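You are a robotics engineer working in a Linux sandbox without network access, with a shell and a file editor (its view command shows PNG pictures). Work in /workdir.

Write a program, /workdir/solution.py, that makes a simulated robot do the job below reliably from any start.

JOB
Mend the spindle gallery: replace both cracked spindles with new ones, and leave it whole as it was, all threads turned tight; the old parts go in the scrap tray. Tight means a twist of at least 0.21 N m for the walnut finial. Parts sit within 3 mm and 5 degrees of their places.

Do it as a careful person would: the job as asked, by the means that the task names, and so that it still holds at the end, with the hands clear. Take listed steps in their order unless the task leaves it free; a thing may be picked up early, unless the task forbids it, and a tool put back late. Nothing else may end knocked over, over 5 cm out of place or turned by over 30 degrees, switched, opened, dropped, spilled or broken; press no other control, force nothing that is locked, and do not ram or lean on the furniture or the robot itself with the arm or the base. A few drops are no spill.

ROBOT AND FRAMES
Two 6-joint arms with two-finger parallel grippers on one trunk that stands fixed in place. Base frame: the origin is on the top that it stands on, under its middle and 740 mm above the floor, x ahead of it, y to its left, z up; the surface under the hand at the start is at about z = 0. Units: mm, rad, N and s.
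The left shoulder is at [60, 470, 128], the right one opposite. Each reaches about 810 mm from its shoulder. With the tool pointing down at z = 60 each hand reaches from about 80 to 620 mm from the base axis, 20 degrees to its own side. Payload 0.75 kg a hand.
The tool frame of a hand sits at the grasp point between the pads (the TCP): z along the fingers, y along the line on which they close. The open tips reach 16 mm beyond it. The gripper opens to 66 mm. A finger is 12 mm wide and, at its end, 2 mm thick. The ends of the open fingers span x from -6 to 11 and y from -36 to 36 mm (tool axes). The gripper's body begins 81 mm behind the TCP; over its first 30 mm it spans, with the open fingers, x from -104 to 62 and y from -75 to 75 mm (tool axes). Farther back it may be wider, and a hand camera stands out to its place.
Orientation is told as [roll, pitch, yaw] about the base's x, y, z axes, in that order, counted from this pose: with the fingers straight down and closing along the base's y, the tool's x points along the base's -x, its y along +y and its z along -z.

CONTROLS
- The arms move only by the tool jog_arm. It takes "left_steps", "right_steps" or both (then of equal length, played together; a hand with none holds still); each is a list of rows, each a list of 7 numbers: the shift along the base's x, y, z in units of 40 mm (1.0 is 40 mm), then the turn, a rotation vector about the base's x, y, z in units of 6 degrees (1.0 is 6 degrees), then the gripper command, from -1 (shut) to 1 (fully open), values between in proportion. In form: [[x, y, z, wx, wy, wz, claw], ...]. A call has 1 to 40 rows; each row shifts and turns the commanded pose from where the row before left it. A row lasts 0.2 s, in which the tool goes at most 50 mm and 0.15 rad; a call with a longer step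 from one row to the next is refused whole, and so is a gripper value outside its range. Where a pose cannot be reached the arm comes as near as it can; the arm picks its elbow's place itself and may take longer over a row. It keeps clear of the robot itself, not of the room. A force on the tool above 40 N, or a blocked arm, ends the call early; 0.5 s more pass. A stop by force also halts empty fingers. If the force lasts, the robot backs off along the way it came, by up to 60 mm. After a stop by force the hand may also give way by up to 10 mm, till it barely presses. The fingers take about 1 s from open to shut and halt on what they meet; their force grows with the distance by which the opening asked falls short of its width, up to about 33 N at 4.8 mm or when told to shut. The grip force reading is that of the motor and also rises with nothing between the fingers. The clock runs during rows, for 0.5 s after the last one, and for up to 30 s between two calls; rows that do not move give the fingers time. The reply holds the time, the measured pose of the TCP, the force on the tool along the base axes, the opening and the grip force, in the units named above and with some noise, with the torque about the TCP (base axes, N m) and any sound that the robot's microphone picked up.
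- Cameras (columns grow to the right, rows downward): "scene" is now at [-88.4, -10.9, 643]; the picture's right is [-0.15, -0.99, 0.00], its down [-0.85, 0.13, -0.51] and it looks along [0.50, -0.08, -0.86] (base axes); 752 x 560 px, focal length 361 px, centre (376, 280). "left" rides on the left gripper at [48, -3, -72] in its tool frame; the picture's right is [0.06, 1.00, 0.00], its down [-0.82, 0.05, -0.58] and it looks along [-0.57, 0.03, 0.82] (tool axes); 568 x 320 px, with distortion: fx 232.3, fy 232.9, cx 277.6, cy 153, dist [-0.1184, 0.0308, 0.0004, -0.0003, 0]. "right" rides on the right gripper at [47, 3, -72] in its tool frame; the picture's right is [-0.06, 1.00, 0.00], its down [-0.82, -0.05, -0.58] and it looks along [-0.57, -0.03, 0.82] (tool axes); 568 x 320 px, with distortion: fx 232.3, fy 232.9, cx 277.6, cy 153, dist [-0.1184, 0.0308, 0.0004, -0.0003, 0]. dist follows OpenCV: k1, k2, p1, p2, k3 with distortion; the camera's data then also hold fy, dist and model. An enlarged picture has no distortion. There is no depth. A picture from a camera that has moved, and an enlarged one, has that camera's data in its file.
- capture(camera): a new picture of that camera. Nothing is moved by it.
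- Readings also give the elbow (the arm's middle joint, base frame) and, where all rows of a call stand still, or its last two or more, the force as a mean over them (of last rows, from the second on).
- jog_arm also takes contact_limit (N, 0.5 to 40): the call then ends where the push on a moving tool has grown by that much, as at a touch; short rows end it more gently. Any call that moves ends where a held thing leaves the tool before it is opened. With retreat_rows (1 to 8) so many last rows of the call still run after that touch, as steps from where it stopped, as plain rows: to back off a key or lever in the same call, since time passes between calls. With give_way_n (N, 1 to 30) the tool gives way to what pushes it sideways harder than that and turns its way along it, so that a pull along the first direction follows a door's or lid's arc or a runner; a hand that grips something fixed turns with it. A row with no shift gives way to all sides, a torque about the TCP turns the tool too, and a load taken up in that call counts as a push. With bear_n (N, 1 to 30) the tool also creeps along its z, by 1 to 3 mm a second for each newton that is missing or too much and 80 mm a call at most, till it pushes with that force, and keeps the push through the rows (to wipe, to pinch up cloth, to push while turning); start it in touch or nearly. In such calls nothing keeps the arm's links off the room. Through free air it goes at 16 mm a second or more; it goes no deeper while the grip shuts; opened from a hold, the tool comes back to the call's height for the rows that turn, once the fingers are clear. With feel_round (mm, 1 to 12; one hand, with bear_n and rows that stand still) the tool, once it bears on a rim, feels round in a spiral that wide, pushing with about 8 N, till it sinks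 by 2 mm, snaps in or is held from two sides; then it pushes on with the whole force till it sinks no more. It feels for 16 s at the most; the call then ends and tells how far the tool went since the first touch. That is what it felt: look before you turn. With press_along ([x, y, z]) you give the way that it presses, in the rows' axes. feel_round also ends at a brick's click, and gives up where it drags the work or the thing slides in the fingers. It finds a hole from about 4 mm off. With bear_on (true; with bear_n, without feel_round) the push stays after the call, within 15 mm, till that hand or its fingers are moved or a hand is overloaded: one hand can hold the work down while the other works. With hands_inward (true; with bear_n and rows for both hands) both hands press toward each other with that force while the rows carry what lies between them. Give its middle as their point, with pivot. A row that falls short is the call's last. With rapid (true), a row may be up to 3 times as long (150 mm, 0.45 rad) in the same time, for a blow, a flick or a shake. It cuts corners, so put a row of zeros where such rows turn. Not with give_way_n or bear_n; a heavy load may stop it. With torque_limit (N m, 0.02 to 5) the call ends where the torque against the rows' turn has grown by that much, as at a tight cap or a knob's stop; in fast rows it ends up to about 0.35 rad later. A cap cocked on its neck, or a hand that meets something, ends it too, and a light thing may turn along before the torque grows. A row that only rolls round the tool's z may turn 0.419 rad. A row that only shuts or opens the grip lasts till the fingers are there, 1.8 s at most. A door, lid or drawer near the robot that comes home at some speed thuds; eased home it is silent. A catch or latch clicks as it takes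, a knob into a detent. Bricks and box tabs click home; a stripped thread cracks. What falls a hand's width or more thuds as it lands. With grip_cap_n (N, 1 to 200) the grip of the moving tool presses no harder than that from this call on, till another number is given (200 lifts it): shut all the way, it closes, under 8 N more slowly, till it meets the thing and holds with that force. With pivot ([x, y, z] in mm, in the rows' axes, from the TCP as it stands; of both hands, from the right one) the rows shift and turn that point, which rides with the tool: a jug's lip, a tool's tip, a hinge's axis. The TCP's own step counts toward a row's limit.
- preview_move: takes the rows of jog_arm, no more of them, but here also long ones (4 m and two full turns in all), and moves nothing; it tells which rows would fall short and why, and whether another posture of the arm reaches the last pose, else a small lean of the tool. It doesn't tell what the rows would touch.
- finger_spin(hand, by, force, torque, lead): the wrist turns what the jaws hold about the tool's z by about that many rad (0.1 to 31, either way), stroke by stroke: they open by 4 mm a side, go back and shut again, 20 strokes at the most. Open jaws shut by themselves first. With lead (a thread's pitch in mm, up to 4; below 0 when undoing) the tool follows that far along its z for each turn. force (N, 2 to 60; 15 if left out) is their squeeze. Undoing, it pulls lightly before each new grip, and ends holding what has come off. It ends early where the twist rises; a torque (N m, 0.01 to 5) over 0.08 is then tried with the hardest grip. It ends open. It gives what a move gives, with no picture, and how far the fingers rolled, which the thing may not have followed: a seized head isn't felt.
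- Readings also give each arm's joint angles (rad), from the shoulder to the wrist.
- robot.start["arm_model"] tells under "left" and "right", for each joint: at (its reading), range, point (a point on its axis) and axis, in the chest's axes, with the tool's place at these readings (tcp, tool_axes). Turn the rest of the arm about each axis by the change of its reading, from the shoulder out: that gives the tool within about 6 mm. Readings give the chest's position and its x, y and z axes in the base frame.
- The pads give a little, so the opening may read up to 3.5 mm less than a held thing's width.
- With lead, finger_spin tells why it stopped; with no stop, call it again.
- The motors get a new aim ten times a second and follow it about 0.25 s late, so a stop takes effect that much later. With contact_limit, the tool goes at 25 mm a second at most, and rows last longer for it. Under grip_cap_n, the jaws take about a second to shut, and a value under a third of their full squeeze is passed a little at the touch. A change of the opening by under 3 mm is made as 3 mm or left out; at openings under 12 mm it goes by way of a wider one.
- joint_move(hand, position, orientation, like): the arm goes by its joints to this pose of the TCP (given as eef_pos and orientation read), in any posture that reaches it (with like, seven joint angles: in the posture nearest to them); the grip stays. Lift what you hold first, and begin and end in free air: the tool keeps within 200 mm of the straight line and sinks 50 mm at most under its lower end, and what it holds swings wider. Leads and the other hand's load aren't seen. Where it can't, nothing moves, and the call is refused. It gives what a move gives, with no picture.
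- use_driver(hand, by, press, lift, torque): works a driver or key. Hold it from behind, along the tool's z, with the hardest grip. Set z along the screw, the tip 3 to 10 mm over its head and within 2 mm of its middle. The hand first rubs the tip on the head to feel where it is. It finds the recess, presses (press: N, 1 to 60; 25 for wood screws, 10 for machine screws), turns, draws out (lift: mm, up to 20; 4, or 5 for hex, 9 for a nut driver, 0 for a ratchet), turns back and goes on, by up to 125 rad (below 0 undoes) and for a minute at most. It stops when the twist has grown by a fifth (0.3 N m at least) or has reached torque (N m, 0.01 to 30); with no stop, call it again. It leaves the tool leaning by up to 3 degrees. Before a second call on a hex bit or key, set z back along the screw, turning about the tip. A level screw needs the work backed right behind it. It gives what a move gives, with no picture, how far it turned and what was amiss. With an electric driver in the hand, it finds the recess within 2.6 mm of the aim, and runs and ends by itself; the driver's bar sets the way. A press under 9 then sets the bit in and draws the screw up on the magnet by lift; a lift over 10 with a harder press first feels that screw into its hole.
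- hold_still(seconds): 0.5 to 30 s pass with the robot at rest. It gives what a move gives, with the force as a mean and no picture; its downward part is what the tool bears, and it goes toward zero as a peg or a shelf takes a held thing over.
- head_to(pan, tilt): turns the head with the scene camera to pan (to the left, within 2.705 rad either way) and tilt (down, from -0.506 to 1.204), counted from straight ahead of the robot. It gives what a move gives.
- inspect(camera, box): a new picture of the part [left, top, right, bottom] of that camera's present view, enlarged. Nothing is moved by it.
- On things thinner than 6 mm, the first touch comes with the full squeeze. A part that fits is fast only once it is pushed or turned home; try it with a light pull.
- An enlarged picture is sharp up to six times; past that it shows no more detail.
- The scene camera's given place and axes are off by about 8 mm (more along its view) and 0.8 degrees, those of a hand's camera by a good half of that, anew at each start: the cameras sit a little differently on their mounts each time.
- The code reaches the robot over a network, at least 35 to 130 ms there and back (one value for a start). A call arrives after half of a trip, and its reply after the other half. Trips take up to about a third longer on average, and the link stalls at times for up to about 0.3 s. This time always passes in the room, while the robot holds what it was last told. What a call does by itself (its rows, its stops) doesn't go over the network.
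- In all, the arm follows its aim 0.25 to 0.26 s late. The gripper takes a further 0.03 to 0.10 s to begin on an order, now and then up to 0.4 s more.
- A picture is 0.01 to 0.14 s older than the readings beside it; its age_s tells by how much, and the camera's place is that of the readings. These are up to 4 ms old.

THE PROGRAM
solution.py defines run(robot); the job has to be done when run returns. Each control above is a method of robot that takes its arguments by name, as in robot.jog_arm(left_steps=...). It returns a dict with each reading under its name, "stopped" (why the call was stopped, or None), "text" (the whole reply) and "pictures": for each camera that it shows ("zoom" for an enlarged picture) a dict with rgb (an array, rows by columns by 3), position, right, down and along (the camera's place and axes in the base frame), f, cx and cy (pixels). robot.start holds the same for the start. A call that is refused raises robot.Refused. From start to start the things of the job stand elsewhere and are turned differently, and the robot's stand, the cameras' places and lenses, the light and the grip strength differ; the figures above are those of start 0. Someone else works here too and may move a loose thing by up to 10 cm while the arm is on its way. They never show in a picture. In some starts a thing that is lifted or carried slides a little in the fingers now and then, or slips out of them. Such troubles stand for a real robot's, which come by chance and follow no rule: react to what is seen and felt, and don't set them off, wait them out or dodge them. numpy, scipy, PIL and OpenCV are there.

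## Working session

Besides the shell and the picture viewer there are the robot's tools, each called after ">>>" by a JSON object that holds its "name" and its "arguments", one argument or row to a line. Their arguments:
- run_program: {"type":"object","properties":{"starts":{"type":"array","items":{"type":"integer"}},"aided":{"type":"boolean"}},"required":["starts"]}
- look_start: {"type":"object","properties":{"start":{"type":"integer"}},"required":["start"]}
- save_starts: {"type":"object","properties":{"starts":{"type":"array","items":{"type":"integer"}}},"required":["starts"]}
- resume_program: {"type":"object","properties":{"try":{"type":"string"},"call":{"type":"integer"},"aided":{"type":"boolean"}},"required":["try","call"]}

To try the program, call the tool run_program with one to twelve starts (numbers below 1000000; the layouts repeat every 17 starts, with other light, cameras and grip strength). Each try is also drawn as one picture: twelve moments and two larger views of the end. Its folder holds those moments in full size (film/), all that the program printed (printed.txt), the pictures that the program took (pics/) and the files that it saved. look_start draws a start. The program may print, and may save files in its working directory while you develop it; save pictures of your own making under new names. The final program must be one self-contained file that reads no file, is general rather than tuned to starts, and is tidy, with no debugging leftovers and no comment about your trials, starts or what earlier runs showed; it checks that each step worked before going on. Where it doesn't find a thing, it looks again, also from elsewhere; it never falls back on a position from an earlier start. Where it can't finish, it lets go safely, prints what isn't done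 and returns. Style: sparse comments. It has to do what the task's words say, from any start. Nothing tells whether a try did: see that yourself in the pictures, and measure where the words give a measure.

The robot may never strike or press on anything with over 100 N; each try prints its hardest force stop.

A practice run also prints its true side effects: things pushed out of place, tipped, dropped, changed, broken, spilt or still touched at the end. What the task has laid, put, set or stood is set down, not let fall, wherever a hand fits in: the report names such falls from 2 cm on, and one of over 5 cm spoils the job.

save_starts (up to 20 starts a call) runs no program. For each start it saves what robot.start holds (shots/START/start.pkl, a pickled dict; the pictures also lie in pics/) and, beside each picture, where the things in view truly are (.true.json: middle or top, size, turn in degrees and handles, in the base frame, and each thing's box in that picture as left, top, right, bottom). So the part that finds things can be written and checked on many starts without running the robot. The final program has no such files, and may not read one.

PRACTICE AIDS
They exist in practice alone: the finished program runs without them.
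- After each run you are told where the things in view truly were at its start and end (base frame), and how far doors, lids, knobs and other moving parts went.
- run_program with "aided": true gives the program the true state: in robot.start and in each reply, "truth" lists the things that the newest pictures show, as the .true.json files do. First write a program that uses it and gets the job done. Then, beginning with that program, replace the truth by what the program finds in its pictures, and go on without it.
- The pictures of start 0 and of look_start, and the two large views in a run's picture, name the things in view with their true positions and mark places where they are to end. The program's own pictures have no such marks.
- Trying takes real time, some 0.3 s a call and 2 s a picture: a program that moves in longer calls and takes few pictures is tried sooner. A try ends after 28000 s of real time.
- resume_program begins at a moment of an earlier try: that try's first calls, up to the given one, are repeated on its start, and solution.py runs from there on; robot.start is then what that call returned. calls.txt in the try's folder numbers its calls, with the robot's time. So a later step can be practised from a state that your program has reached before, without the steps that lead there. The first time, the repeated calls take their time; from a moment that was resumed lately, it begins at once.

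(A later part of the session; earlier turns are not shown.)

```bash
cd /workdir; cat src/c_arm.py src/e_hand.py
```

```text
# ---------------------------------------------------------------- arms

JOINTS = [0, 1, 3, 4, 5, 6]
OPEN_WIDTH, WRIST_REACH, INWARD_LIMIT, BACKWARD_LIMIT = 66.0, 594.0, 1.342, 0.4
STIFFNESS = np.array([100, 95, 250, 45, 45, 10.0])
JOINT_DOUBT = np.diag(np.array([1.0, 1.2, 1.5, 2.0, 2.0, 2.0]) * DEG) ** 2


class Hand(Node):
    """The true tool frame. Its parameters are the errors of the joint readings."""

    def __init__(self, arm):
        super().__init__(arm.side + " hand")
        self.arm, self.error = arm, np.zeros(6)

    def basis(self):
        return self.arm.forward(self.arm.q + self.error, True)[1]

    def nudge(self, d):
        self.error = self.error + d
        self.T = self.arm.forward(self.arm.q + self.error)


class Arm:
    """One arm. Its poses are true ones: the readings, plus joint errors that the cameras measure.

    Each joint trails its command by a sag, plus or minus a friction band according to the way it moves.
    """

    def __init__(self, robot, side, belief):
        self.robot, self.side, self.belief = robot, side, belief
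        start = robot.start
        model, chest = start["arm_model"][side], np.array(start["chest position"], float)
        self.q0, self.limits = np.array(model["at"])[JOINTS], np.array(model["range"])[JOINTS]
        self.limits[0, 1] = min(self.limits[0, 1], INWARD_LIMIT)
        self.points, self.axes = np.array(model["point"])[JOINTS] + chest, unit(np.array(model["axis"])[JOINTS])
        self.tool0 = pose(model["tcp"] + chest, Rotation.from_matrix(np.array(model["tool_axes"]).T).as_matrix())
        self.shoulder, self.spin = self.points[1], np.sign(self.axes[5] @ self.tool0[:3, 2])
        self.bias, self.friction = np.zeros(6), np.ones(6)
        self.doubt = np.tile(np.diag([0.005, 0.2]) ** 2, (6, 1, 1))
        self.claw, self.load = 1.0, 0.0
        self.hand, self.q = Hand(self), self.q0
        belief.loosen(self.hand, JOINT_DOUBT)
        self.take(start)
        self.command, self.adrift = self.aim(self.q), True
        self.lens = inv(self.hand.T) @ camera_pose(start["pictures"][side])
        self.camera = Node(side + " camera", self.lens.copy(), parent=self.hand)
        belief.loosen(self.camera, spread(5, 0.45, 0.45))

    @property
    def error(self):
        return self.hand.error

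    @property
    def twist(self):
        """The wrist's angle about the tool's z."""
        return self.spin * self.q[5]

    def forward(self, q, jacobian=False, links=6):
        T, axes, points = np.eye(4), [], []
        for a, p, d in zip(self.axes[:links], self.points, q - self.q0):
            axes.append(T[:3, :3] @ a)
            points.append(apply(T, p))
            R = turn(a * d)
            T = T @ pose(p - R @ p, R)
        T = T @ self.tool0 if links == 6 else T
        if jacobian:
            return T, np.vstack([np.cross(axes, T[:3, 3] - points).T, np.transpose(axes)])
        return T

    def seed(self, T):
        """Joint angles near this pose, with the elbow up and the wrist unflipped."""
        d = T[:3, 3] - 200 * T[:3, 2] - self.shoulder
        azimuth = np.arctan2(d[1], d[0])
        x, _, z = T[:3, 2] @ turn(UP * azimuth)
        q = np.array([azimuth * self.axes[0, 2], 0.3, 1.2, 0, np.arctan2(-z, x), 0])
        F = self.forward(q, True)
        q[5] = F[1][3:, 5] @ rotvec(T[:3, :3] @ F[0][:3, :3].T)
        return q

    def inverse(self, T, q=None):
        q = self.seed(T) if q is None else q
        for _ in range(40):
            F, J = self.forward(q, True)
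            e = np.r_[T[:3, 3] - F[:3, 3], 200 * rotvec(T[:3, :3] @ F[:3, :3].T)]
            if np.abs(e).max() < 0.005:
                break
            J[3:] *= 200
            d = np.linalg.solve(J.T @ J + 4 * np.eye(6), J.T @ e)
            q = q + d * min(1, 0.4 / np.abs(d).max())
        return q

    def stretch(self, T):
        return np.linalg.norm(T[:3, 3] - 200 * T[:3, 2] - self.shoulder)

    def solve(self, T):
        """The joint readings for this pose, or None if it is out of reach."""
        if self.stretch(T) > WRIST_REACH:
            return None
        q = self.inverse(T)
        if np.linalg.norm(self.forward(q)[:3, 3] - T[:3, 3]) > 1:
            return None
        q = q - self.error
        q[5] = wrap(q[5])
        return q if self.margin(q) > 0.015 else None

    def spare(self, T):
        """By about how many mm a pose is within reach."""
        q = self.solve(T)
        return 0.0 if q is None else min(2 * (WRIST_REACH - self.stretch(T)), 400 * (self.margin(q) - 0.015))

    def margin(self, q):
        """How far the nearest joint is from a limit or from an awkward posture."""
        return min((q - self.limits[:, 0]).min(), (self.limits[:, 1] - q).min(), q[1] + 0.95, q[2] - 0.15, q[4] - 0.15)

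    def azimuth(self, p):
        return np.arctan2(p[1] - self.shoulder[1], p[0] - self.shoulder[0])

    def parts(self, q=None, width=None):
        """Point clouds of the hand's parts, the forearm and the upper arm."""
        q = (self.q if q is None else q) + self.error
        T = self.forward(q)
        elbow = self.forward(q, links=2)
        ends = [apply(T, [0, 0, -200]), apply(elbow, self.points[2]), self.shoulder + 0.0]
        ends[2] = 0.4 * ends[1] + 0.6 * ends[2]
        ball = 45 * np.vstack([np.eye(3), -np.eye(3)])
        links = [(np.linspace(a, b, 7)[:, None] + ball).reshape(-1, 3) for a, b in zip(ends, ends[1:])]
        return [apply(T, P) for P in hand_parts(round(self.width if width is None else width))] + links

    def take(self, reply):
        s = self.side
        R = Rotation.from_euler("xyz", reply[s + "_orientation"]).as_matrix() @ np.diag([-1.0, 1, -1])
        q = self.inverse(pose(reply[s + "_eef_pos"], R), np.array(reply[s + "_joint angles"])[JOINTS])
        moved = np.abs(q - self.q)
        self.belief.loosen(self.hand, np.diag(0.003 ** 2 * (moved + moved[1:3].sum()) + 0.0005 ** 2))
        self.q, self.width = q, reply[s + "_width"]
        self.force = np.array(reply.get(s + "_mean force", reply[s + "_force"]))
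        self.torque = np.array(reply[s + "_torque"])
        self.hand.T = self.forward(self.q + self.error)

    def lag(self, q):
        """Each joint's sag under gravity and its friction band, in rad, and the Jacobian."""
        T, J = self.forward(q, True)
        hand = np.cross(J[3:].T, 200 * T[:3, 2])[:, 2] / 100
        wrist = J[2] / 100 - hand
        camera = np.cross(J[3:].T, T[:3, 0])[:, 2]
        sag = [0, 5.4, 1.5, 0, 0, 0] * wrist + [0, 1.8, 0.3, 3, 1.8, 0] * hand + [0, 2.5, -2, -2, -2, 0] * camera
        band = np.array([1.7, 5.8 + 3.0 * abs(wrist[1] + 0.35 * hand[1]), 4.3, 1.8, 4.5, 1.2])
        return sag * 1e-3, band * 1e-3, J

    def aim(self, q, way=0.0, push=(0, 0, 0)):
        """The command under which the joints, moving that way, read q while the hand pushes with that force."""
        sag, band, J = self.lag(q)
        give = J[:3].T @ (push + UP * self.load) / 1000 / STIFFNESS
        return self.forward(q + sag + way * band * self.friction + self.bias + give)

    def anchor(self):
        """Make the command exactly known again, in free air. A stop loses it; a large bias shows that it has drifted."""
        if self.adrift or np.abs(self.bias).max() > 0.009:
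            self.bias = np.zeros(6)
            self.command, self.adrift = self.aim(self.q), True
            angles = Rotation.from_matrix(self.command[:3, :3] @ np.diag([-1.0, 1, -1])).as_euler("xyz")
            try:
                self.take(self.robot.joint_move(hand=self.side, position=self.command[:3, 3].tolist(),
                                                orientation=angles.tolist(), like=np.insert(self.q, 2, 0).tolist()))
                self.adrift = False
            except self.robot.Refused:
                pass

    def rows_to(self, T):
        d, w = T[:3, 3] - self.command[:3, 3], rotvec(T[:3, :3] @ self.command[:3, :3].T)
        n = int(max(1, np.ceil(np.linalg.norm(d) / 48), np.ceil(np.linalg.norm(w) / 0.145)))
        self.command = T
        return [[*(d / n / 40), *(w / n / (6 * DEG)), self.claw]] * n

    def still(self, count):
        return [[0] * 6 + [self.claw]] * count

    def jog(self, rows, **options):
        """Gives the reason for a stop, or None."""
        for i in range(0, len(rows), 40):
            reply = self.robot.jog_arm(**{self.side + "_steps": rows[i:i + 40]}, **options)
            self.take(reply)
            stopped = reply["stopped"] or ("out of reach" if "out of reach" in reply["text"] else None)
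            if stopped:
                self.command, self.adrift = self.aim(self.q), True
            if self.load and self.claw == -1 and self.width < 3:
                raise Trouble(f"the {self.side} hand has lost its load")
            if stopped:
                break
        return stopped

    def play(self, path, push=(0, 0, 0), learn=True, **options):
        """Run through these joint readings, leading each joint by its friction; then let the friction go slack."""
        rows, last, way, before = [], self.q, np.zeros(6), self.q
        for q in path:
            going = (np.sign(q - last) == way) | (np.abs(q - last) > 0.0012)
            way, last = np.where(going, np.sign(q - last), way), np.where(going, q, last)
            rows += self.rows_to(self.aim(last, way, push))
        rows += self.still(3)
        rows += self.rows_to(self.aim(last, 0.0, push))
        stopped = self.jog(rows + self.still(1), **options)
        self.doubt += np.diag([0.0007, 0.01]) ** 2 + np.diag([0.003, 0.02]) ** 2 * np.abs(self.q - before).sum()
        if learn and not stopped:
            self.learn(last, way)
        return stopped

    def learn(self, q, way):
        """Correct each joint's offset and friction by how far it ended from q, moving that way."""
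        band = self.lag(q)[1]
        for j in np.flatnonzero(way):
            h = np.array([1.0, way[j] * band[j]])
            gain = self.doubt[j] @ h / (h @ self.doubt[j] @ h + 0.002 ** 2)
            bias, friction = np.array([self.bias[j], self.friction[j]]) + gain * (q[j] - self.q[j])
            self.bias[j], self.friction[j] = np.clip(bias, -0.03, 0.03), np.clip(friction, 0.4, 2.0)
            self.doubt[j] -= np.outer(gain, h @ self.doubt[j])

    def line(self, A, B, q, step, last_step):
        """Joint readings along a straight line, slowing down at its end."""
        d = B[:3, 3] - A[:3, 3]
        w = rotvec(B[:3, :3] @ A[:3, :3].T)
        length = max(np.linalg.norm(d), 300 * np.linalg.norm(w), 1e-6)
        left, size = [0.0], min(step, last_step)
        while left[-1] + 1.3 * size < length:
            left.append(left[-1] + size)
            size = min(step, size * 1.7)
        path = []
        for s in 1 - np.array(left[::-1]) / length:
            q = self.inverse(pose(A[:3, 3] + s * d, turn(s * w) @ A[:3, :3]), q + self.error) - self.error
            path.append(q)
        return path

    def move(self, *goals, step=12.0, **options):
        path, A = [self.q], self.hand.T
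        for B in goals:
            path += self.line(A, B, path[-1], step, 2.0 if B is goals[-1] else step / 2)
            A = B
        return self.play(path[1:], **options)

    def swing(self, *goals, **options):
        """Through these joint readings on straight lines in joint space."""
        path = [self.q]
        for q in goals:
            a = path[-1]
            n = max(1, int(np.ceil((np.abs(q - a) / [0.07, 0.07, 0.1, 0.11, 0.11, 0.12]).max())))
            s = np.arange(1, n + 1) / n if q is not goals[-1] else np.r_[np.arange(1, n) / n, 1 - 0.45 / n, 1 - 0.15 / n, 1]
            path += [a + k * (q - a) for k in s]
        return self.play(path[1:], **options)

    def home(self, T, tolerance=0.7, step=6.0):
        """Go to T, and correct by the readings till the hand is that near."""
        for _ in range(6):
            miss = self.hand.at - T[:3, 3]
            if np.hypot(*miss[:2]) < tolerance and abs(miss[2]) < 1.5 * tolerance + 0.3 and \
                    np.linalg.norm(rotvec(self.hand.T[:3, :3] @ T[:3, :3].T)) < 0.008 * tolerance + 0.002:
                break
            stopped = self.move(T, step=step)
            if stopped:
                raise Trouble(f"the {self.side} hand was stopped: {stopped}")

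    def touch_down(self, depth):
        """Sink in short steps till something bears the hand. Tells whether that was within this depth."""
        start = self.hand.T
        while start[2, 3] - self.hand.at[2] < depth:
            z = self.hand.at[2]
            if self.move(shifted(start, UP * (z - start[2, 3] - 4)), step=1.5, learn=False) or z - self.hand.at[2] < 0.9:
                return True
        return False

    def press(self, force):
        """Bear down with this force where the hand stands, through the joints' own softness."""
        goal, start = self.aim(self.q, 0.0, -UP * force), self.command
        d, w = goal[:3, 3] - start[:3, 3], rotvec(goal[:3, :3] @ start[:3, :3].T)
        rows = [self.rows_to(pose(start[:3, 3] + k * d, turn(k * w) @ start[:3, :3]))[0] for k in np.arange(1, 6) / 5]
        return self.jog(rows + self.still(1))

    def roll(self, angle, step=0.14, **options):
        """Turn about the tool's z."""
        n = int(np.ceil(abs(angle) / step))
        z = self.command[:3, 2]
        self.command = self.command @ pose(yaw=angle)
        return self.jog([[0, 0, 0, *(z * angle / n / (6 * DEG)), self.claw]] * n + self.still(2), **options)

    def grip(self, width, **options):
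        """Ask for this opening; 0 shuts."""
        self.claw = float(np.clip(2 * width / OPEN_WIDTH - 1, -1, 1))
        self.jog(self.still(2), **options)
        return self.width


# ---------------------------------------------------------------- handling

WEIGHT = {"finial": 0.15, "handrail": 1.2, "spindle": 0.15, "gallery": 4.6}
OPENING = {"finial": 55, "handrail": 55, "spindle": 36}
PAD_MIDDLE, LOWEST_LEAN = 2.5, 36 * DEG


def grasp_at(p, yaw, lean=0.0, short=0.0):
    """The tool pose with the middle of the pads at p, or so much short of it."""
    return tool_pose(p, yaw, lean) @ pose([-PAD_MIDDLE, 0, -short])


def upright_at(in_hand, p, yaw):
    """The tool pose, with this yaw, that holds a round part upright at p."""
    back = inv(in_hand)
    return pose(p, yaw=yaw - tool_yaw(back)) @ back


def laid(part, in_hand):
    """The pose, over the origin, in which a part held that way is put down; and that in which it then rests."""
    tool = inv(in_hand)
    axis, lean = unit(np.cross(tool[:3, 2], -UP)), lean_of(tool)
    rest = np.pi / 2 * ((lean + 34 * DEG) // (np.pi / 2))
    down = np.clip(rest, lean - LOWEST_LEAN, lean + LOWEST_LEAN)
    return [on_bench(part, pose(R=turn(axis * angle))) for angle in (down, rest)]


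class Handler(Finder):
    """Taking, passing on and putting down."""

    def settle(self, arm, thing, goal, tolerance):
        """Correct the hand till the camera sees it at the pose that goal() gives."""
        for _ in range(3):
            self.find(arm, thing)
            miss = arm.hand.at - goal()[:3, 3]
            arm.home(goal(), tolerance)
            print("   miss", miss, arm.hand.at - goal()[:3, 3])  #D
            if np.linalg.norm(miss) < 3 * tolerance:
                break

    def reach_for(self, arm, thing, grasp, width, tolerance=1.0):
        """Come along the fingers, which keeps a thing in the camera's view; the last stretch straight down if it stands."""
        def start(height):
            return shifted(grasp(), -height * grasp()[:3, 2] * [1, 1, 0] * (height > 50 or thing in self.strays))

        self.park(self.other(arm))
        arm.grip(width)
        self.travel(arm, self.above(arm, start(100), 100))
        self.find(arm, thing)
        arm.home(self.above(arm, start(41), 41), 2.0, 12.0)
        self.find(arm, thing)
        arm.move(shifted(start(25), UP * 25), grasp(), step=5.0)
        self.settle(arm, thing, grasp, tolerance)

    def shut_on(self, arm, thing, size):
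        width = arm.grip(0)
        if not size - 5 < width < size + 2:
            arm.grip(size + 18)
            raise Trouble(f"the fingers closed to {width:.0f} mm at the {thing.name}")

    def take(self, arm, part, G, size):
        """Pick up a part; G is the tool's pose in the part's frame, size the part's width there."""
        self.reach_for(arm, part, lambda: part.world @ G, OPENING[part.name], 0.7)
        self.shut_on(arm, part, size)
        self.own(arm, part)
        self.lift(arm, 135 if part.name == "spindle" else 42)

    def own(self, arm, part):
        """From now on the part rides in this hand; a spindle counts its held end as its top."""
        root = part.chain()[-1]
        if root in self.placed:
            self.belief.loosen(root, flat(1, 0.5))
        part.attach(arm.hand)
        if part.name == "spindle" and inv(part.T)[2, 3] < 40:
            part.T = part.T @ rolled(part, np.pi)
        self.forget(part)
        self.badly_held, self.misfits = None, 0
        self.belief.reset(part, in_fingers(part, 1.0, 1.5, 0.7 * (part is self.rail)))
        arm.load = WEIGHT[part.name]

    def let_go(self, arm, part, width, parent, T):
        arm.press(0)
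        arm.grip(width)
        self.disown(arm, part, parent, T)

    def disown(self, arm, part, parent, T):
        part.parent, part.T, arm.load = parent, T, 0.0
        self.belief.fix(part)
        if parent is None:
            self.placed = self.placed + [part]
        self.belief.loosen(part.chain()[-1], flat(1.5, 0.7 * (part is not self.finial or parent is not None)))

    # ------------------------------------------------------------ from hand to hand

    def meetings(self, giver, part, grasps):
        """Poses at which one hand can hold a part out to the other, each with the grasp that this one takes."""
        taker, mine = self.other(giver), inv(part.T)
        toward = unit(taker.shoulder - giver.shoulder)
        hand = apply(mine, np.vstack(hand_parts(round(giver.width))))
        ways = []
        for rank, G, size in grasps:
            apart = unit(mine[:3, 2] - G[:3, 2])
            if apart @ mine[:3, 2] > 0.5 and cdist(hand, apply(G, np.vstack(hand_parts(60)))).min() > 14:
                side = unit(np.cross(apart, mine[:3, 2] + 0.01 * mine[:3, 0]))
                R = np.array([toward, -UP, np.cross(UP, toward)]).T @ np.array([apart, np.cross(side, apart), side])
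                for angle in turns(0, 20):
                    M = pose(R=turn(toward * angle) @ R) @ pose(-(mine[:3, 3] + G[:3, 3]) / 2)
                    tools = np.array([M @ mine, M @ G])
                    if tools[:, 2, 2].max() < 0.1:
                        ways.append((rank + (tools[:, 2, 2] + 0.3 * tools[:, 2, 0]).sum() / 2, M, G, size))
        for _, M, G, size in sorted(ways, key=lambda way: way[0])[:150]:
            for z, x, y in grid((240, 290, 400, 500), (250, 200, 320), (-40, 20, -100)):
                T = shifted(M, (x, y, z))
                q = taker.solve(T @ G)
                if q is not None and abs(q[5]) < 2.8 and all(taker.spare(T @ G @ pose(-UP * d)) > 16 for d in (0, 80)):
                    yield T @ mine, G, size

    def hand_over(self, giver, part, grasps):
        taker = self.other(giver)
        self.park(taker)
        T, G, size = self.choose(giver, self.meetings(giver, part, grasps), lambda T, *_: T, giver.width, (), 0, 30)
        print("   meet", T[:3, 3], T[:3, 2], (T @ part.T @ G)[:3, 2], G[:3, 3], G[:3, 2])  #D

        def grasp(short=0.0):
            return part.world @ G @ pose(-UP * short)

        self.travel(giver, T)
        self.check_hold(giver, part, 2, 3)
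        taker.grip(60)
        self.travel(taker, grasp(80))
        self.look(taker, part)
        taker.move(grasp(30))
        self.look(taker, part)
        taker.move(grasp(), step=5)
        self.settle(taker, part, grasp, 1.5)
        self.shut_on(taker, part, size)
        giver.load = 0.0
        self.own(taker, part)
        giver.grip(giver.width + 28)
        giver.move(giver.hand.T @ pose(-UP * 45), step=6)
        self.park(giver)

    # ------------------------------------------------------------ onto the bench

    def free_spots(self, arms, part, reserved):
        """Places for a part on bare bench top within reach of these arms, the best first."""
        things = [t for t in self.placed if t is not part] + list(reserved)
        low, tall = room_map(things, 3), room_map(things, 78)
        long = part is self.rail
        foot = grid(np.linspace(-150, 150, 21), (-16, 16), [0.0]) if long else np.zeros((0, 3))
        foot = np.vstack([foot, grid((-20, 20), (-40, 0, 40), [0.0])])
        body = grid(np.linspace(-95, 95, 5), np.linspace(-75, 75, 5), [0.0])
        centres = grid(np.arange(70, 520, 10.0), np.arange(-400, 400, 10.0), [0.0])
        out = (centres[:, None] - [arm.shoulder for arm in arms])[..., :2]
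        reach = np.linalg.norm(out, axis=2)
        ok = ((reach > 260) & (reach < 410 + 100 * len(arms)) & (out[..., 0] > reach * np.cos(INWARD_LIMIT - 0.08))).all(1)
        centres, stretch = centres[ok], np.maximum(reach[ok] - 510, 0).sum(1)
        found = []
        for yaw in np.arange(0, 180, 10 if long else 30) * DEG:
            P, Q = (centres[:, None] + apply(pose(yaw=yaw), points) for points in (foot, body))
            room = np.minimum(on_map(low, P).min(1), on_map(tall, Q).min(1) + 5)
            uv = self.plain.project(np.hstack([P, Q]))
            bare = (self.plain.read(self.bare, uv) / 255 * self.plain.sees(uv)).mean(1)
            cost = 0.3 * np.linalg.norm(centres - self.base.at, axis=1) + stretch - 6 * np.minimum(room, 45) - 600 * bare
            found += [(c, p, yaw) for c, p, r, g in zip(cost, centres, room, bare) if r > 14 and g > 0.6]
        return [pose(p, yaw=yaw) for _, p, yaw in sorted(found, key=lambda f: f[0])[:400]]

    def spot_for(self, arm, part, in_hand, user, reserved=()):
        """Where an arm can lay down a part that it holds that way, for the user arm to take up later."""
        down, rest = laid(part, in_hand)
        spots = [spot @ pose(yaw=k * np.pi) for spot in self.free_spots({arm, user}, part, reserved) for k in (0, 1)]
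        if part is self.finial and tilt_of(rest) > 1:  # its top toward the arm, so that the next grasp can stand it up
            spots = [spot for spot in spots if (spot @ rest)[:3, 2] @ heading(user.azimuth(spot[:3, 3])) < -0.6]
        return self.choose(arm, [(spot,) for spot in spots], lambda spot: spot @ down @ inv(in_hand), 55, [part], 25, 15)[0]

    def put_aside(self, arm, part, user, reserved=()):
        self.park(self.other(arm))
        spot = self.spot_for(arm, part, part.T, user, reserved)
        print("   spot", spot[:3, 3], yaw_of(spot) / DEG)  #D
        self.travel(arm, self.above(arm, spot @ laid(part, part.T)[0] @ inv(part.T), 40))
        self.belief.loosen(part, in_fingers(part, 2, 2))
        self.find(arm, part)
        down, rest = laid(part, part.T)
        arm.home(shifted(spot @ down @ inv(part.T), UP * 18), 1.5)
        touched = arm.touch_down(35)
        print("   down", part.at)  #D
        if not touched or apply(part.world, surface(part))[:, 2].min() > 14:
            raise Trouble(f"the {part.name} does not come down on the bench")
        spot = part.world @ inv(down)
        self.let_go(arm, part, 54, None, pose(spot[:3, 3] * [1, 1, 0], yaw=yaw_of(spot)) @ rest)
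        self.belief.loosen(arm.hand, np.diag([0, 0.006, 0.006, 0, 0, 0]) ** 2)
        self.lift(arm, 45)
        if arm is user and tilt_of(down) < 3 * DEG:
            return self.find(arm, part)
        self.strays = self.strays + [part]
        if not self.examine(part):
            raise Trouble(f"the {part.name} has not stayed where it was put")
```

```bash
cd /workdir; cat src/a2_parts.py; cat dev/hooks.py dev/all.py dev/mkres.sh dev/mk.py; grep -h "   pull" runs/07[025]_start*/log.txt | head -80
```

```text
# ---------------------------------------------------------------- the parts (mm)

SLOTS = (-126.0, -84.0, -42.0, 42.0, 84.0, 126.0)
BASE_TOP, RAIL_SEAT, RAIL_TOP, STUD_TOP, HOLDER_TOP = 30.0, 126.0, 144.0, 154.0, 22.0
TENON, SPINDLE_LENGTH = 10.0, 116.0
HOLDER_SLOTS = [(x, y) for x in (-69.0, -23.0, 23.0, 69.0) for y in (-25.0, 25.0)]

BASE = [Box((0, 0, 19), (300, 44, 22), False), Box((-112, 0, 4), (28, 96, 8), False),
        Box((112, 0, 4), (28, 96, 8), False), Box((0, 0, 78), (21, 21, 96), False),
        Turned([(4, RAIL_SEAT), (4, STUD_TOP - 2), (3, STUD_TOP)])] + [Hole(5.5, (x, 0, BASE_TOP)) for x in SLOTS]
RAIL = [Box((0, 0, 9), (300, 32, 18)), Hole(4.5, (0, 0, 18)), Hole(4.5, (0, 0, 0), -1)]
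RAIL += [Hole(5.5, (x, 0, 0), -1) for x in SLOTS]
HALF_SPINDLE = [(3.6, 0), (5, 1.6), (5, 10), (9, 10.01), (9, 19), (6.5, 22.5), (8.2, 26), (6.6, 30.5), (9.5, 48)]
SPINDLE = [Turned(HALF_SPINDLE + [(r, SPINDLE_LENGTH - z) for r, z in HALF_SPINDLE[::-1]])]
FINIAL = [Turned([(12, 0), (12, 3.5), (16.5, 8.5), (16.5, 22.5), (12.3, 30), (5, 33.5)])]
HOLDER = [Box((0, 0, 11), (184, 96, 22), False)] + [Hole(5.5, (x, y, HOLDER_TOP)) for x, y in HOLDER_SLOTS]
TRAY = [Wire([(x, -85, 30), (x, 85, 30)]) for x in (-65, 65)] + [Wire([(-55, y, 30), (55, y, 30)]) for y in (-95, 95)]
TRAY += [Bulk((x, 0, 15), (5, 190, 30)) for x in (-62.5, 62.5)] + [Bulk((0, y, 15), (130, 5, 30)) for y in (-92.5, 92.5)]
LEAFLET_FACE = [(-210, -91, 0), (210, -91, 0), (210, 57, 265), (-210, 57, 265)]
LEAFLET = [Wire(LEAFLET_FACE + LEAFLET_FACE[:1])]
LEAFLET += [Bulk((0, 2.5 + 7.4 * k, 13.25 * (k + 1)), (420, 187 - 14.8 * k, 26.5 * (k + 1))) for k in range(10)]
STAND = [Turned([(58, 0), (58, 50), (36, 80)]), Turned([(36, 0), (36, 660)])]
STAND += [Turned([(r, 0), (r, top)], (60, y, 0)) for y in (-470, 470) for r, top in ((135, 15), (90, 170))]


def rectangle(length, width, z):
    return [(-length / 2, -width / 2, z), (length / 2, -width / 2, z), (length / 2, width / 2, z), (-length / 2, width / 2, z)]


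def surface(part):
    """Points on a part, in its own frame."""
    return part.shapes[0].points()


def middle(part):
    return UP * {"handrail": 9.0, "spindle": 58.0, "finial": 16.5}[part.name]


def rolled(part, angle):
    """A part's own frame, rolled about the x axis through its middle."""
    return about(middle(part), [angle, 0, 0])


def on_bench(part, T):
    """T shifted so that the part's middle lies over the origin and its lowest point at z = 0."""
    return shifted(T, -apply(T, middle(part)) * [1, 1, 0] - UP * apply(T, surface(part))[:, 2].min())


def radius(thing):
    """A sphere of this size about the thing's origin holds it."""
    return {"spindle": 120, "finial": 40, "leaflet": 360}.get(thing.name, 180)


def finger_corners(width, side, length=25.0):
    """Outline of a fingertip as its own hand's camera sees it, in the tool frame."""
    y = width / 2 - 0.05
    return np.array([(8.05 + 0.2 * length, y + 1.55 + 0.457 * length, 16 - length), (8.05, y + 1.55, 16), (8.05, y, 16),
                     (-2.05, y, 16), (-2.05 - 0.358 * length, y + 0.1 * length, 16 - length)]) * [1, side, 1]


def frustum(near, far, count):
    """Points that fill the space between two rectangles, each given as x0, x1, y0, y1, z."""
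    a, b, c = grid(*(np.linspace(0, 1, n) for n in count)).T
    x0, x1, y0, y1, z = (np.outer(1 - c, near) + np.outer(c, far)).T
    return np.c_[x0 + a * (x1 - x0), y0 + b * (y1 - y0), z]


@functools.lru_cache(None)
def hand_parts(width):
    """Point clouds in the tool frame: two fingertips, their roots, the body, the camera and the wrist."""
    y = width / 2
    tip, knuckle, root = (-6, 9, y, y + 2, 16), (-16, 16, y, y + 20, -22), (-34, 28, y, y + 42, -81)
    parts = [frustum(a, b, (4, 2, 6)) * [1, s, 1] for a, b in ((tip, knuckle), (knuckle, root)) for s in (1, -1)]
    return parts + [frustum((-104, 62, -75, 75, -81), (-104, 62, -75, 75, -130), (9, 8, 4)),
                    frustum((35, 70, -24, 24, -58), (35, 85, -24, 24, -110), (3, 3, 2)),
                    frustum((-45, 45, -45, 45, -130), (-45, 45, -45, 45, -240), (3, 3, 4))]


# ---- development hooks
import pickle, time
np.set_printoptions(precision=2, suppress=True, linewidth=220)
import builtins, os, traceback
QUIET=[os.getcwd().find('/workdir/dev')<0]
def say(*a): builtins.print(*a); print(*a) if QUIET[0] else None
def print(*a):
    if QUIET[0]:
        with open('log.txt','a') as f: builtins.print(*a,file=f)
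    else: builtins.print(*a)
_N=[0]; _T0=time.process_time()
def _draw(view,things,blockers):
    im=view.rgb.copy(); im[view.blind]=im[view.blind]*0.7+np.array([0,0,60]); sc=1.5 if im.shape[1]<700 else 1.14
    im=cv2.resize(im,None,fx=sc,fy=sc,interpolation=cv2.INTER_CUBIC)
    o=Outline(view,things,blockers,5); uv=view.project(o.placed(o.P)); r,c=o.search(uv,1.0)
    for p,a,b in zip(uv,r,c):
        cv2.circle(im,tuple((((p+.5)*sc-.5)*16).round().astype(int)),12,(0,255,0) if abs(a)<1.2 and b>.25 else (255,0,255),-1,cv2.LINE_AA,4)
    return im
_init=Fit.__init__
def _fit(self,belief,views,things,blockers=()):
    _init(self,belief,views,things,blockers); _N[0]+=1
    names=sorted({t.name for t in things})
    print('  fit',_N[0],[v.camera.name[:5]+'z'*bool(not v.dist.any() and abs(v.c[0]-375.5)>.01) for v in views],' '.join('%s %d/%.2f'%(n[:7],*self.support(*[t for t in things if t.name==n])) for n in names),'z %.1f'%self.surprise)
    for k,v in enumerate(views):
        im=_draw(v,things,blockers); cv2.putText(im,'%d'%_N[0],(5,22),0,.8,(255,255,0),2); cv2.imwrite('fit%03d_%d.jpg'%(_N[0],k),im[...,::-1])
Fit.__init__=_fit
def _short(r,side):
    return '%s F%s M%s w%.1f g%.0f t%.0f'%(np.array(r[side+'_eef_pos']),np.array(r[side+'_force']),np.array(r[side+'_torque']),r[side+'_width'],r[side+'_finger_force'],r['t'])
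class Spy:
    def __init__(self,robot): self._r=robot; self.start=robot.start; self.Refused=robot.Refused; self.n=0; self.truth=robot.start.get('truth')
    def __getattr__(self,name):
        f=getattr(self._r,name)
        def g(**k):
            r=f(**k); self.n+=1
            if r.get('truth'): self.truth=r['truth']
            opts={a:b for a,b in k.items() if not a.endswith('steps')}
            if name not in('capture','inspect') and ((opts and name!='joint_move') or r['stopped'] or 'out of reach' in r['text'] or 'sound' in r['text'] or 'heard' in r['text']):
                side=k.get('hand') or ('left' if 'left_steps' in k else 'right')
                print(' #%d'%self.n,name,opts,_short(r,side),'|',r['stopped'],'|',[l for l in r['text'].split('\n') if not l.startswith(('stop','left_','right_','t:','chest','head pan','left joints','right joints'))])
            return r
        return g
def truth(robot,*names):
    for t in robot.truth or []:
        if 'centre' in t and any(n in t['name'] for n in names): print('    TRUE',t['name'],t['centre'],t['yaw'],t['tilt'])
def show(n):
    T=n.world; print('    est ',n.name,T[:3,3],'yaw %.1f tilt %.1f'%(yaw_of(T)/DEG,tilt_of(T)/DEG))
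import io
class _P(pickle.Pickler):
    def persistent_id(self,o):
        if isinstance(o,Spy): return ('robot',)
        if isinstance(o,type) and globals().get(o.__name__) is o and o.__module__==Spy.__module__: return ('class',o.__name__)
def _vget(v): return dict(pic=dict(rgb=cv2.imencode('.jpg',v.rgb,[cv2.IMWRITE_JPEG_QUALITY,97,cv2.IMWRITE_JPEG_SAMPLING_FACTOR,cv2.IMWRITE_JPEG_SAMPLING_FACTOR_444])[1],f=v.f[0],fy=v.f[1],cx=v.c[0]+.5,cy=v.c[1]+.5,dist=v.dist),camera=v.camera,blind=np.packbits(v.blind))
def _vset(v,d):
    if 'pic' not in d: return vars(v).update(d)
    v.__init__(dict(d['pic'],rgb=cv2.imdecode(d['pic']['rgb'],1)),d['camera']); v.blind=np.unpackbits(d['blind'])[:v.blind.size].reshape(v.blind.shape)>0
View.__getstate__=_vget; View.__setstate__=_vset
def checkpoint(b,name):
    with open('ck_%s.pkl'%name,'wb') as f: _P(f).dump((b,b.robot.n,_N[0]))
    import resource; print('CHECKPOINT',name,'call',b.robot.n,'rss',resource.getrusage(0).ru_maxrss//1024,'cpu %.0f'%time.process_time())
def resume(robot,path):
    class U(pickle.Unpickler):
        def persistent_load(self,p): return robot if p[0]=='robot' else globals()[p[1]]
    b,robot.n,_N[0]=U(open('/workdir/runs/'+path,'rb')).load(); return b
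VERBOSE=[False]
_play=Arm.play
def play(self,path,*a,**k):
    r=_play(self,path,*a,**k)
    if VERBOSE[0]:
        print('      play n%d dq'%len(path),((self.q-path[-1])*1e3).round(1),'dx',(self.forward(self.q)[:3,3]-self.forward(path[-1])[:3,3]).round(1),'bias',(self.bias*1e3).round(1),'fr',self.friction.round(2))
    return r
Arm.play=play
def staged(b,*stages):
    try:
        for s in stages: s(b)
    except Exception as e:
        checkpoint(b,'crash'); print(traceback.format_exc()); say('FAILED',b.robot.n,repr(e),[l.split()[-1] for l in traceback.format_exc().split('\n') if ', in ' in l][1:])

Hole.facing=1
_resume=resume
def resume(robot,path):
    b=_resume(robot,path)
    if not hasattr(b,'strays'):
        b.strays=[]; b.cracked=getattr(b,"cracked",0) or []; b.home=shifted(b.base.T,-getattr(b,'carried',0)); b.in_doubt=b.done=False; b.tight=getattr(b,'tight',False)
        b.rail.shapes=list(RAIL); b.stud_arm=max(b.arms,key=lambda a:b.upright_reach(a,b.base.at))
        for x,s in list(b.spindles.items()):
            if s in b.spares: b.spindles[x]=b.cracked[[k for k in b.spindles if b.spindles[k] in b.spares+b.cracked].index(x)]
    return b
_resume2=resume
def resume(robot,path):
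    b=_resume2(robot,path); b.stand.shapes=list(STAND)
    if not hasattr(b,'first'): b.first=b.plain; b.news=None
    return b
Node.colour='oak'
_resume3=resume
def resume(robot,path):
    b=_resume3(robot,path); b.finial.colour,b.tray.colour,b.leaflet.colour='walnut','red','pale'
    for s in b.cracked: s.colour='weathered'
    return b
_resume4=resume
def resume(robot,path):
    b=_resume4(robot,path)
    if not hasattr(b,'chosen'): b.chosen,b.shunned=[],[]
    return b
Bench.badly_held=None
_measure=Finder.measure
def measure(self,arm,thing,views):
    if QUIET[0]:
        keep={k:getattr(self,k) for k in('first','plain','news','bare','whole')}; wh=[a.whole for a in self.arms]
        for k in keep: setattr(self,k,None)
        for a in self.arms: a.whole=None
        with open('look_%03d.pkl'%(_N[0]+1),'wb') as f: _P(f).dump((self,arm,thing,views))
        vars(self).update(keep)
        for a,w in zip(self.arms,wh): a.whole=w
    return _measure(self,arm,thing,views)
Finder.measure=measure
Bench.misfit=None
Repair.calibrated=True
Bench.misfits=0

_say=say
def say(*a):
    if a[0] in('TROUBLE','GIVING UP','FAILED','LOST'): builtins.print(' '.join(str(x) for x in a)[:110])
    print(*a)
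def run(robot):
    robot=Spy(robot); b=Repair(robot)
    staged(b,Repair.work)
#!/bin/bash
sed "s#@@#$1#" /workdir/dev/res.py > /tmp/res.py && cd /workdir && python3 dev/mk.py dev/hooks.py /tmp/res.py
import sys
sys.path.insert(0,'/workdir/dev')
from lib import source
src=source()
if len(sys.argv)==1: src=''.join(l for l in src.splitlines(True) if not l.rstrip().endswith('#D'))
open('/workdir/solution.py','w').write(src+''.join(open(f).read() for f in sys.argv[1:]))
   pull 7.809859399295817 12.593073663792524 6.38431971253226 [282.88  67.75   0.48]
   pull 7.810684999695184 15.371515064973067 8.58748796875858 [192.55  45.73   0.74]
   pull 8.08315496936757 15.289091779398206 7.389114972172791 [365.27  67.18   0.27]
   pull 7.53605401794951 15.341350588165312 8.884052974266694 [243.34 -20.7    0.46]
   pull 7.596152847950265 15.285580193629357 8.584992996882534 [357.23  65.94   0.61]
   pull 7.75994515225247 14.003387289200134 7.702051594782716 [304.15  27.04   0.57]
   pull 7.825176444825871 13.195878893175262 6.2828428380212245 [316.52 -39.82   0.18]
   pull 7.917045562399835 14.242635684024123 8.029504591441338 [269.95 -29.98   1.12]
   pull 7.7830190015704375 14.13064156473368 7.125850132825462 [187.03 -41.71   0.53]
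   pull 7.9193585064317915 14.736307153858121 7.916280328491922 [349.73  70.84   0.22]
   pull 7.730366367797558 13.362499635086863 6.400970098282983 [237.54  65.81   0.12]
   pull 7.892979512366907 15.062164940290103 8.315363490886511 [183.95  28.77   0.5 ]
   pull 7.914280431897595 13.267702903734602 6.508528448946748 [236.62  65.21   0.  ]
   pull 7.685078569729029 13.493031757172446 7.078676193166729 [362.92  66.26   0.5 ]
   pull 7.910993907701396 13.022230977609581 6.911715966422975 [187.54  20.02   1.36]
   pull 7.597944873790624 11.549934048328623 5.221580787923699 [252.61 -36.06   0.43]
   pull 8.08945562674009 17.945109775206845 10.397839914626388 [317.14 -49.54   0.27]
   pull 7.443733768338063 15.158296539590935 8.391246173150648 [260.05  19.78   0.66]
   pull 7.831822084774444 12.295518942457619 5.6029070593916686 [284.3   66.2    0.41]
   pull 7.982115940758746 13.781712066733746 6.874812794647738 [192.96  49.21   1.2 ]
   pull 7.874125666150633 13.205024769758609 6.19363541568157 [352.4   64.27  -0.01]
   pull 7.77892520882591 16.287131347328625 9.478611413330157 [242.08 -21.03   0.39]
   pull 7.594583683450907 15.00195416104458 8.197874383351689 [311.   -38.37  -0.01]
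   pull 7.794218694670349 13.390973917781821 6.690869355544692 [279.1  -36.48   0.27]
   pull 7.843931980766627 14.47162142805027 7.405927242013433 [184.65  32.47   0.24]
   pull 7.501107017541727 13.577572941950507 6.711335942982657 [366.12  72.86   0.39]
```

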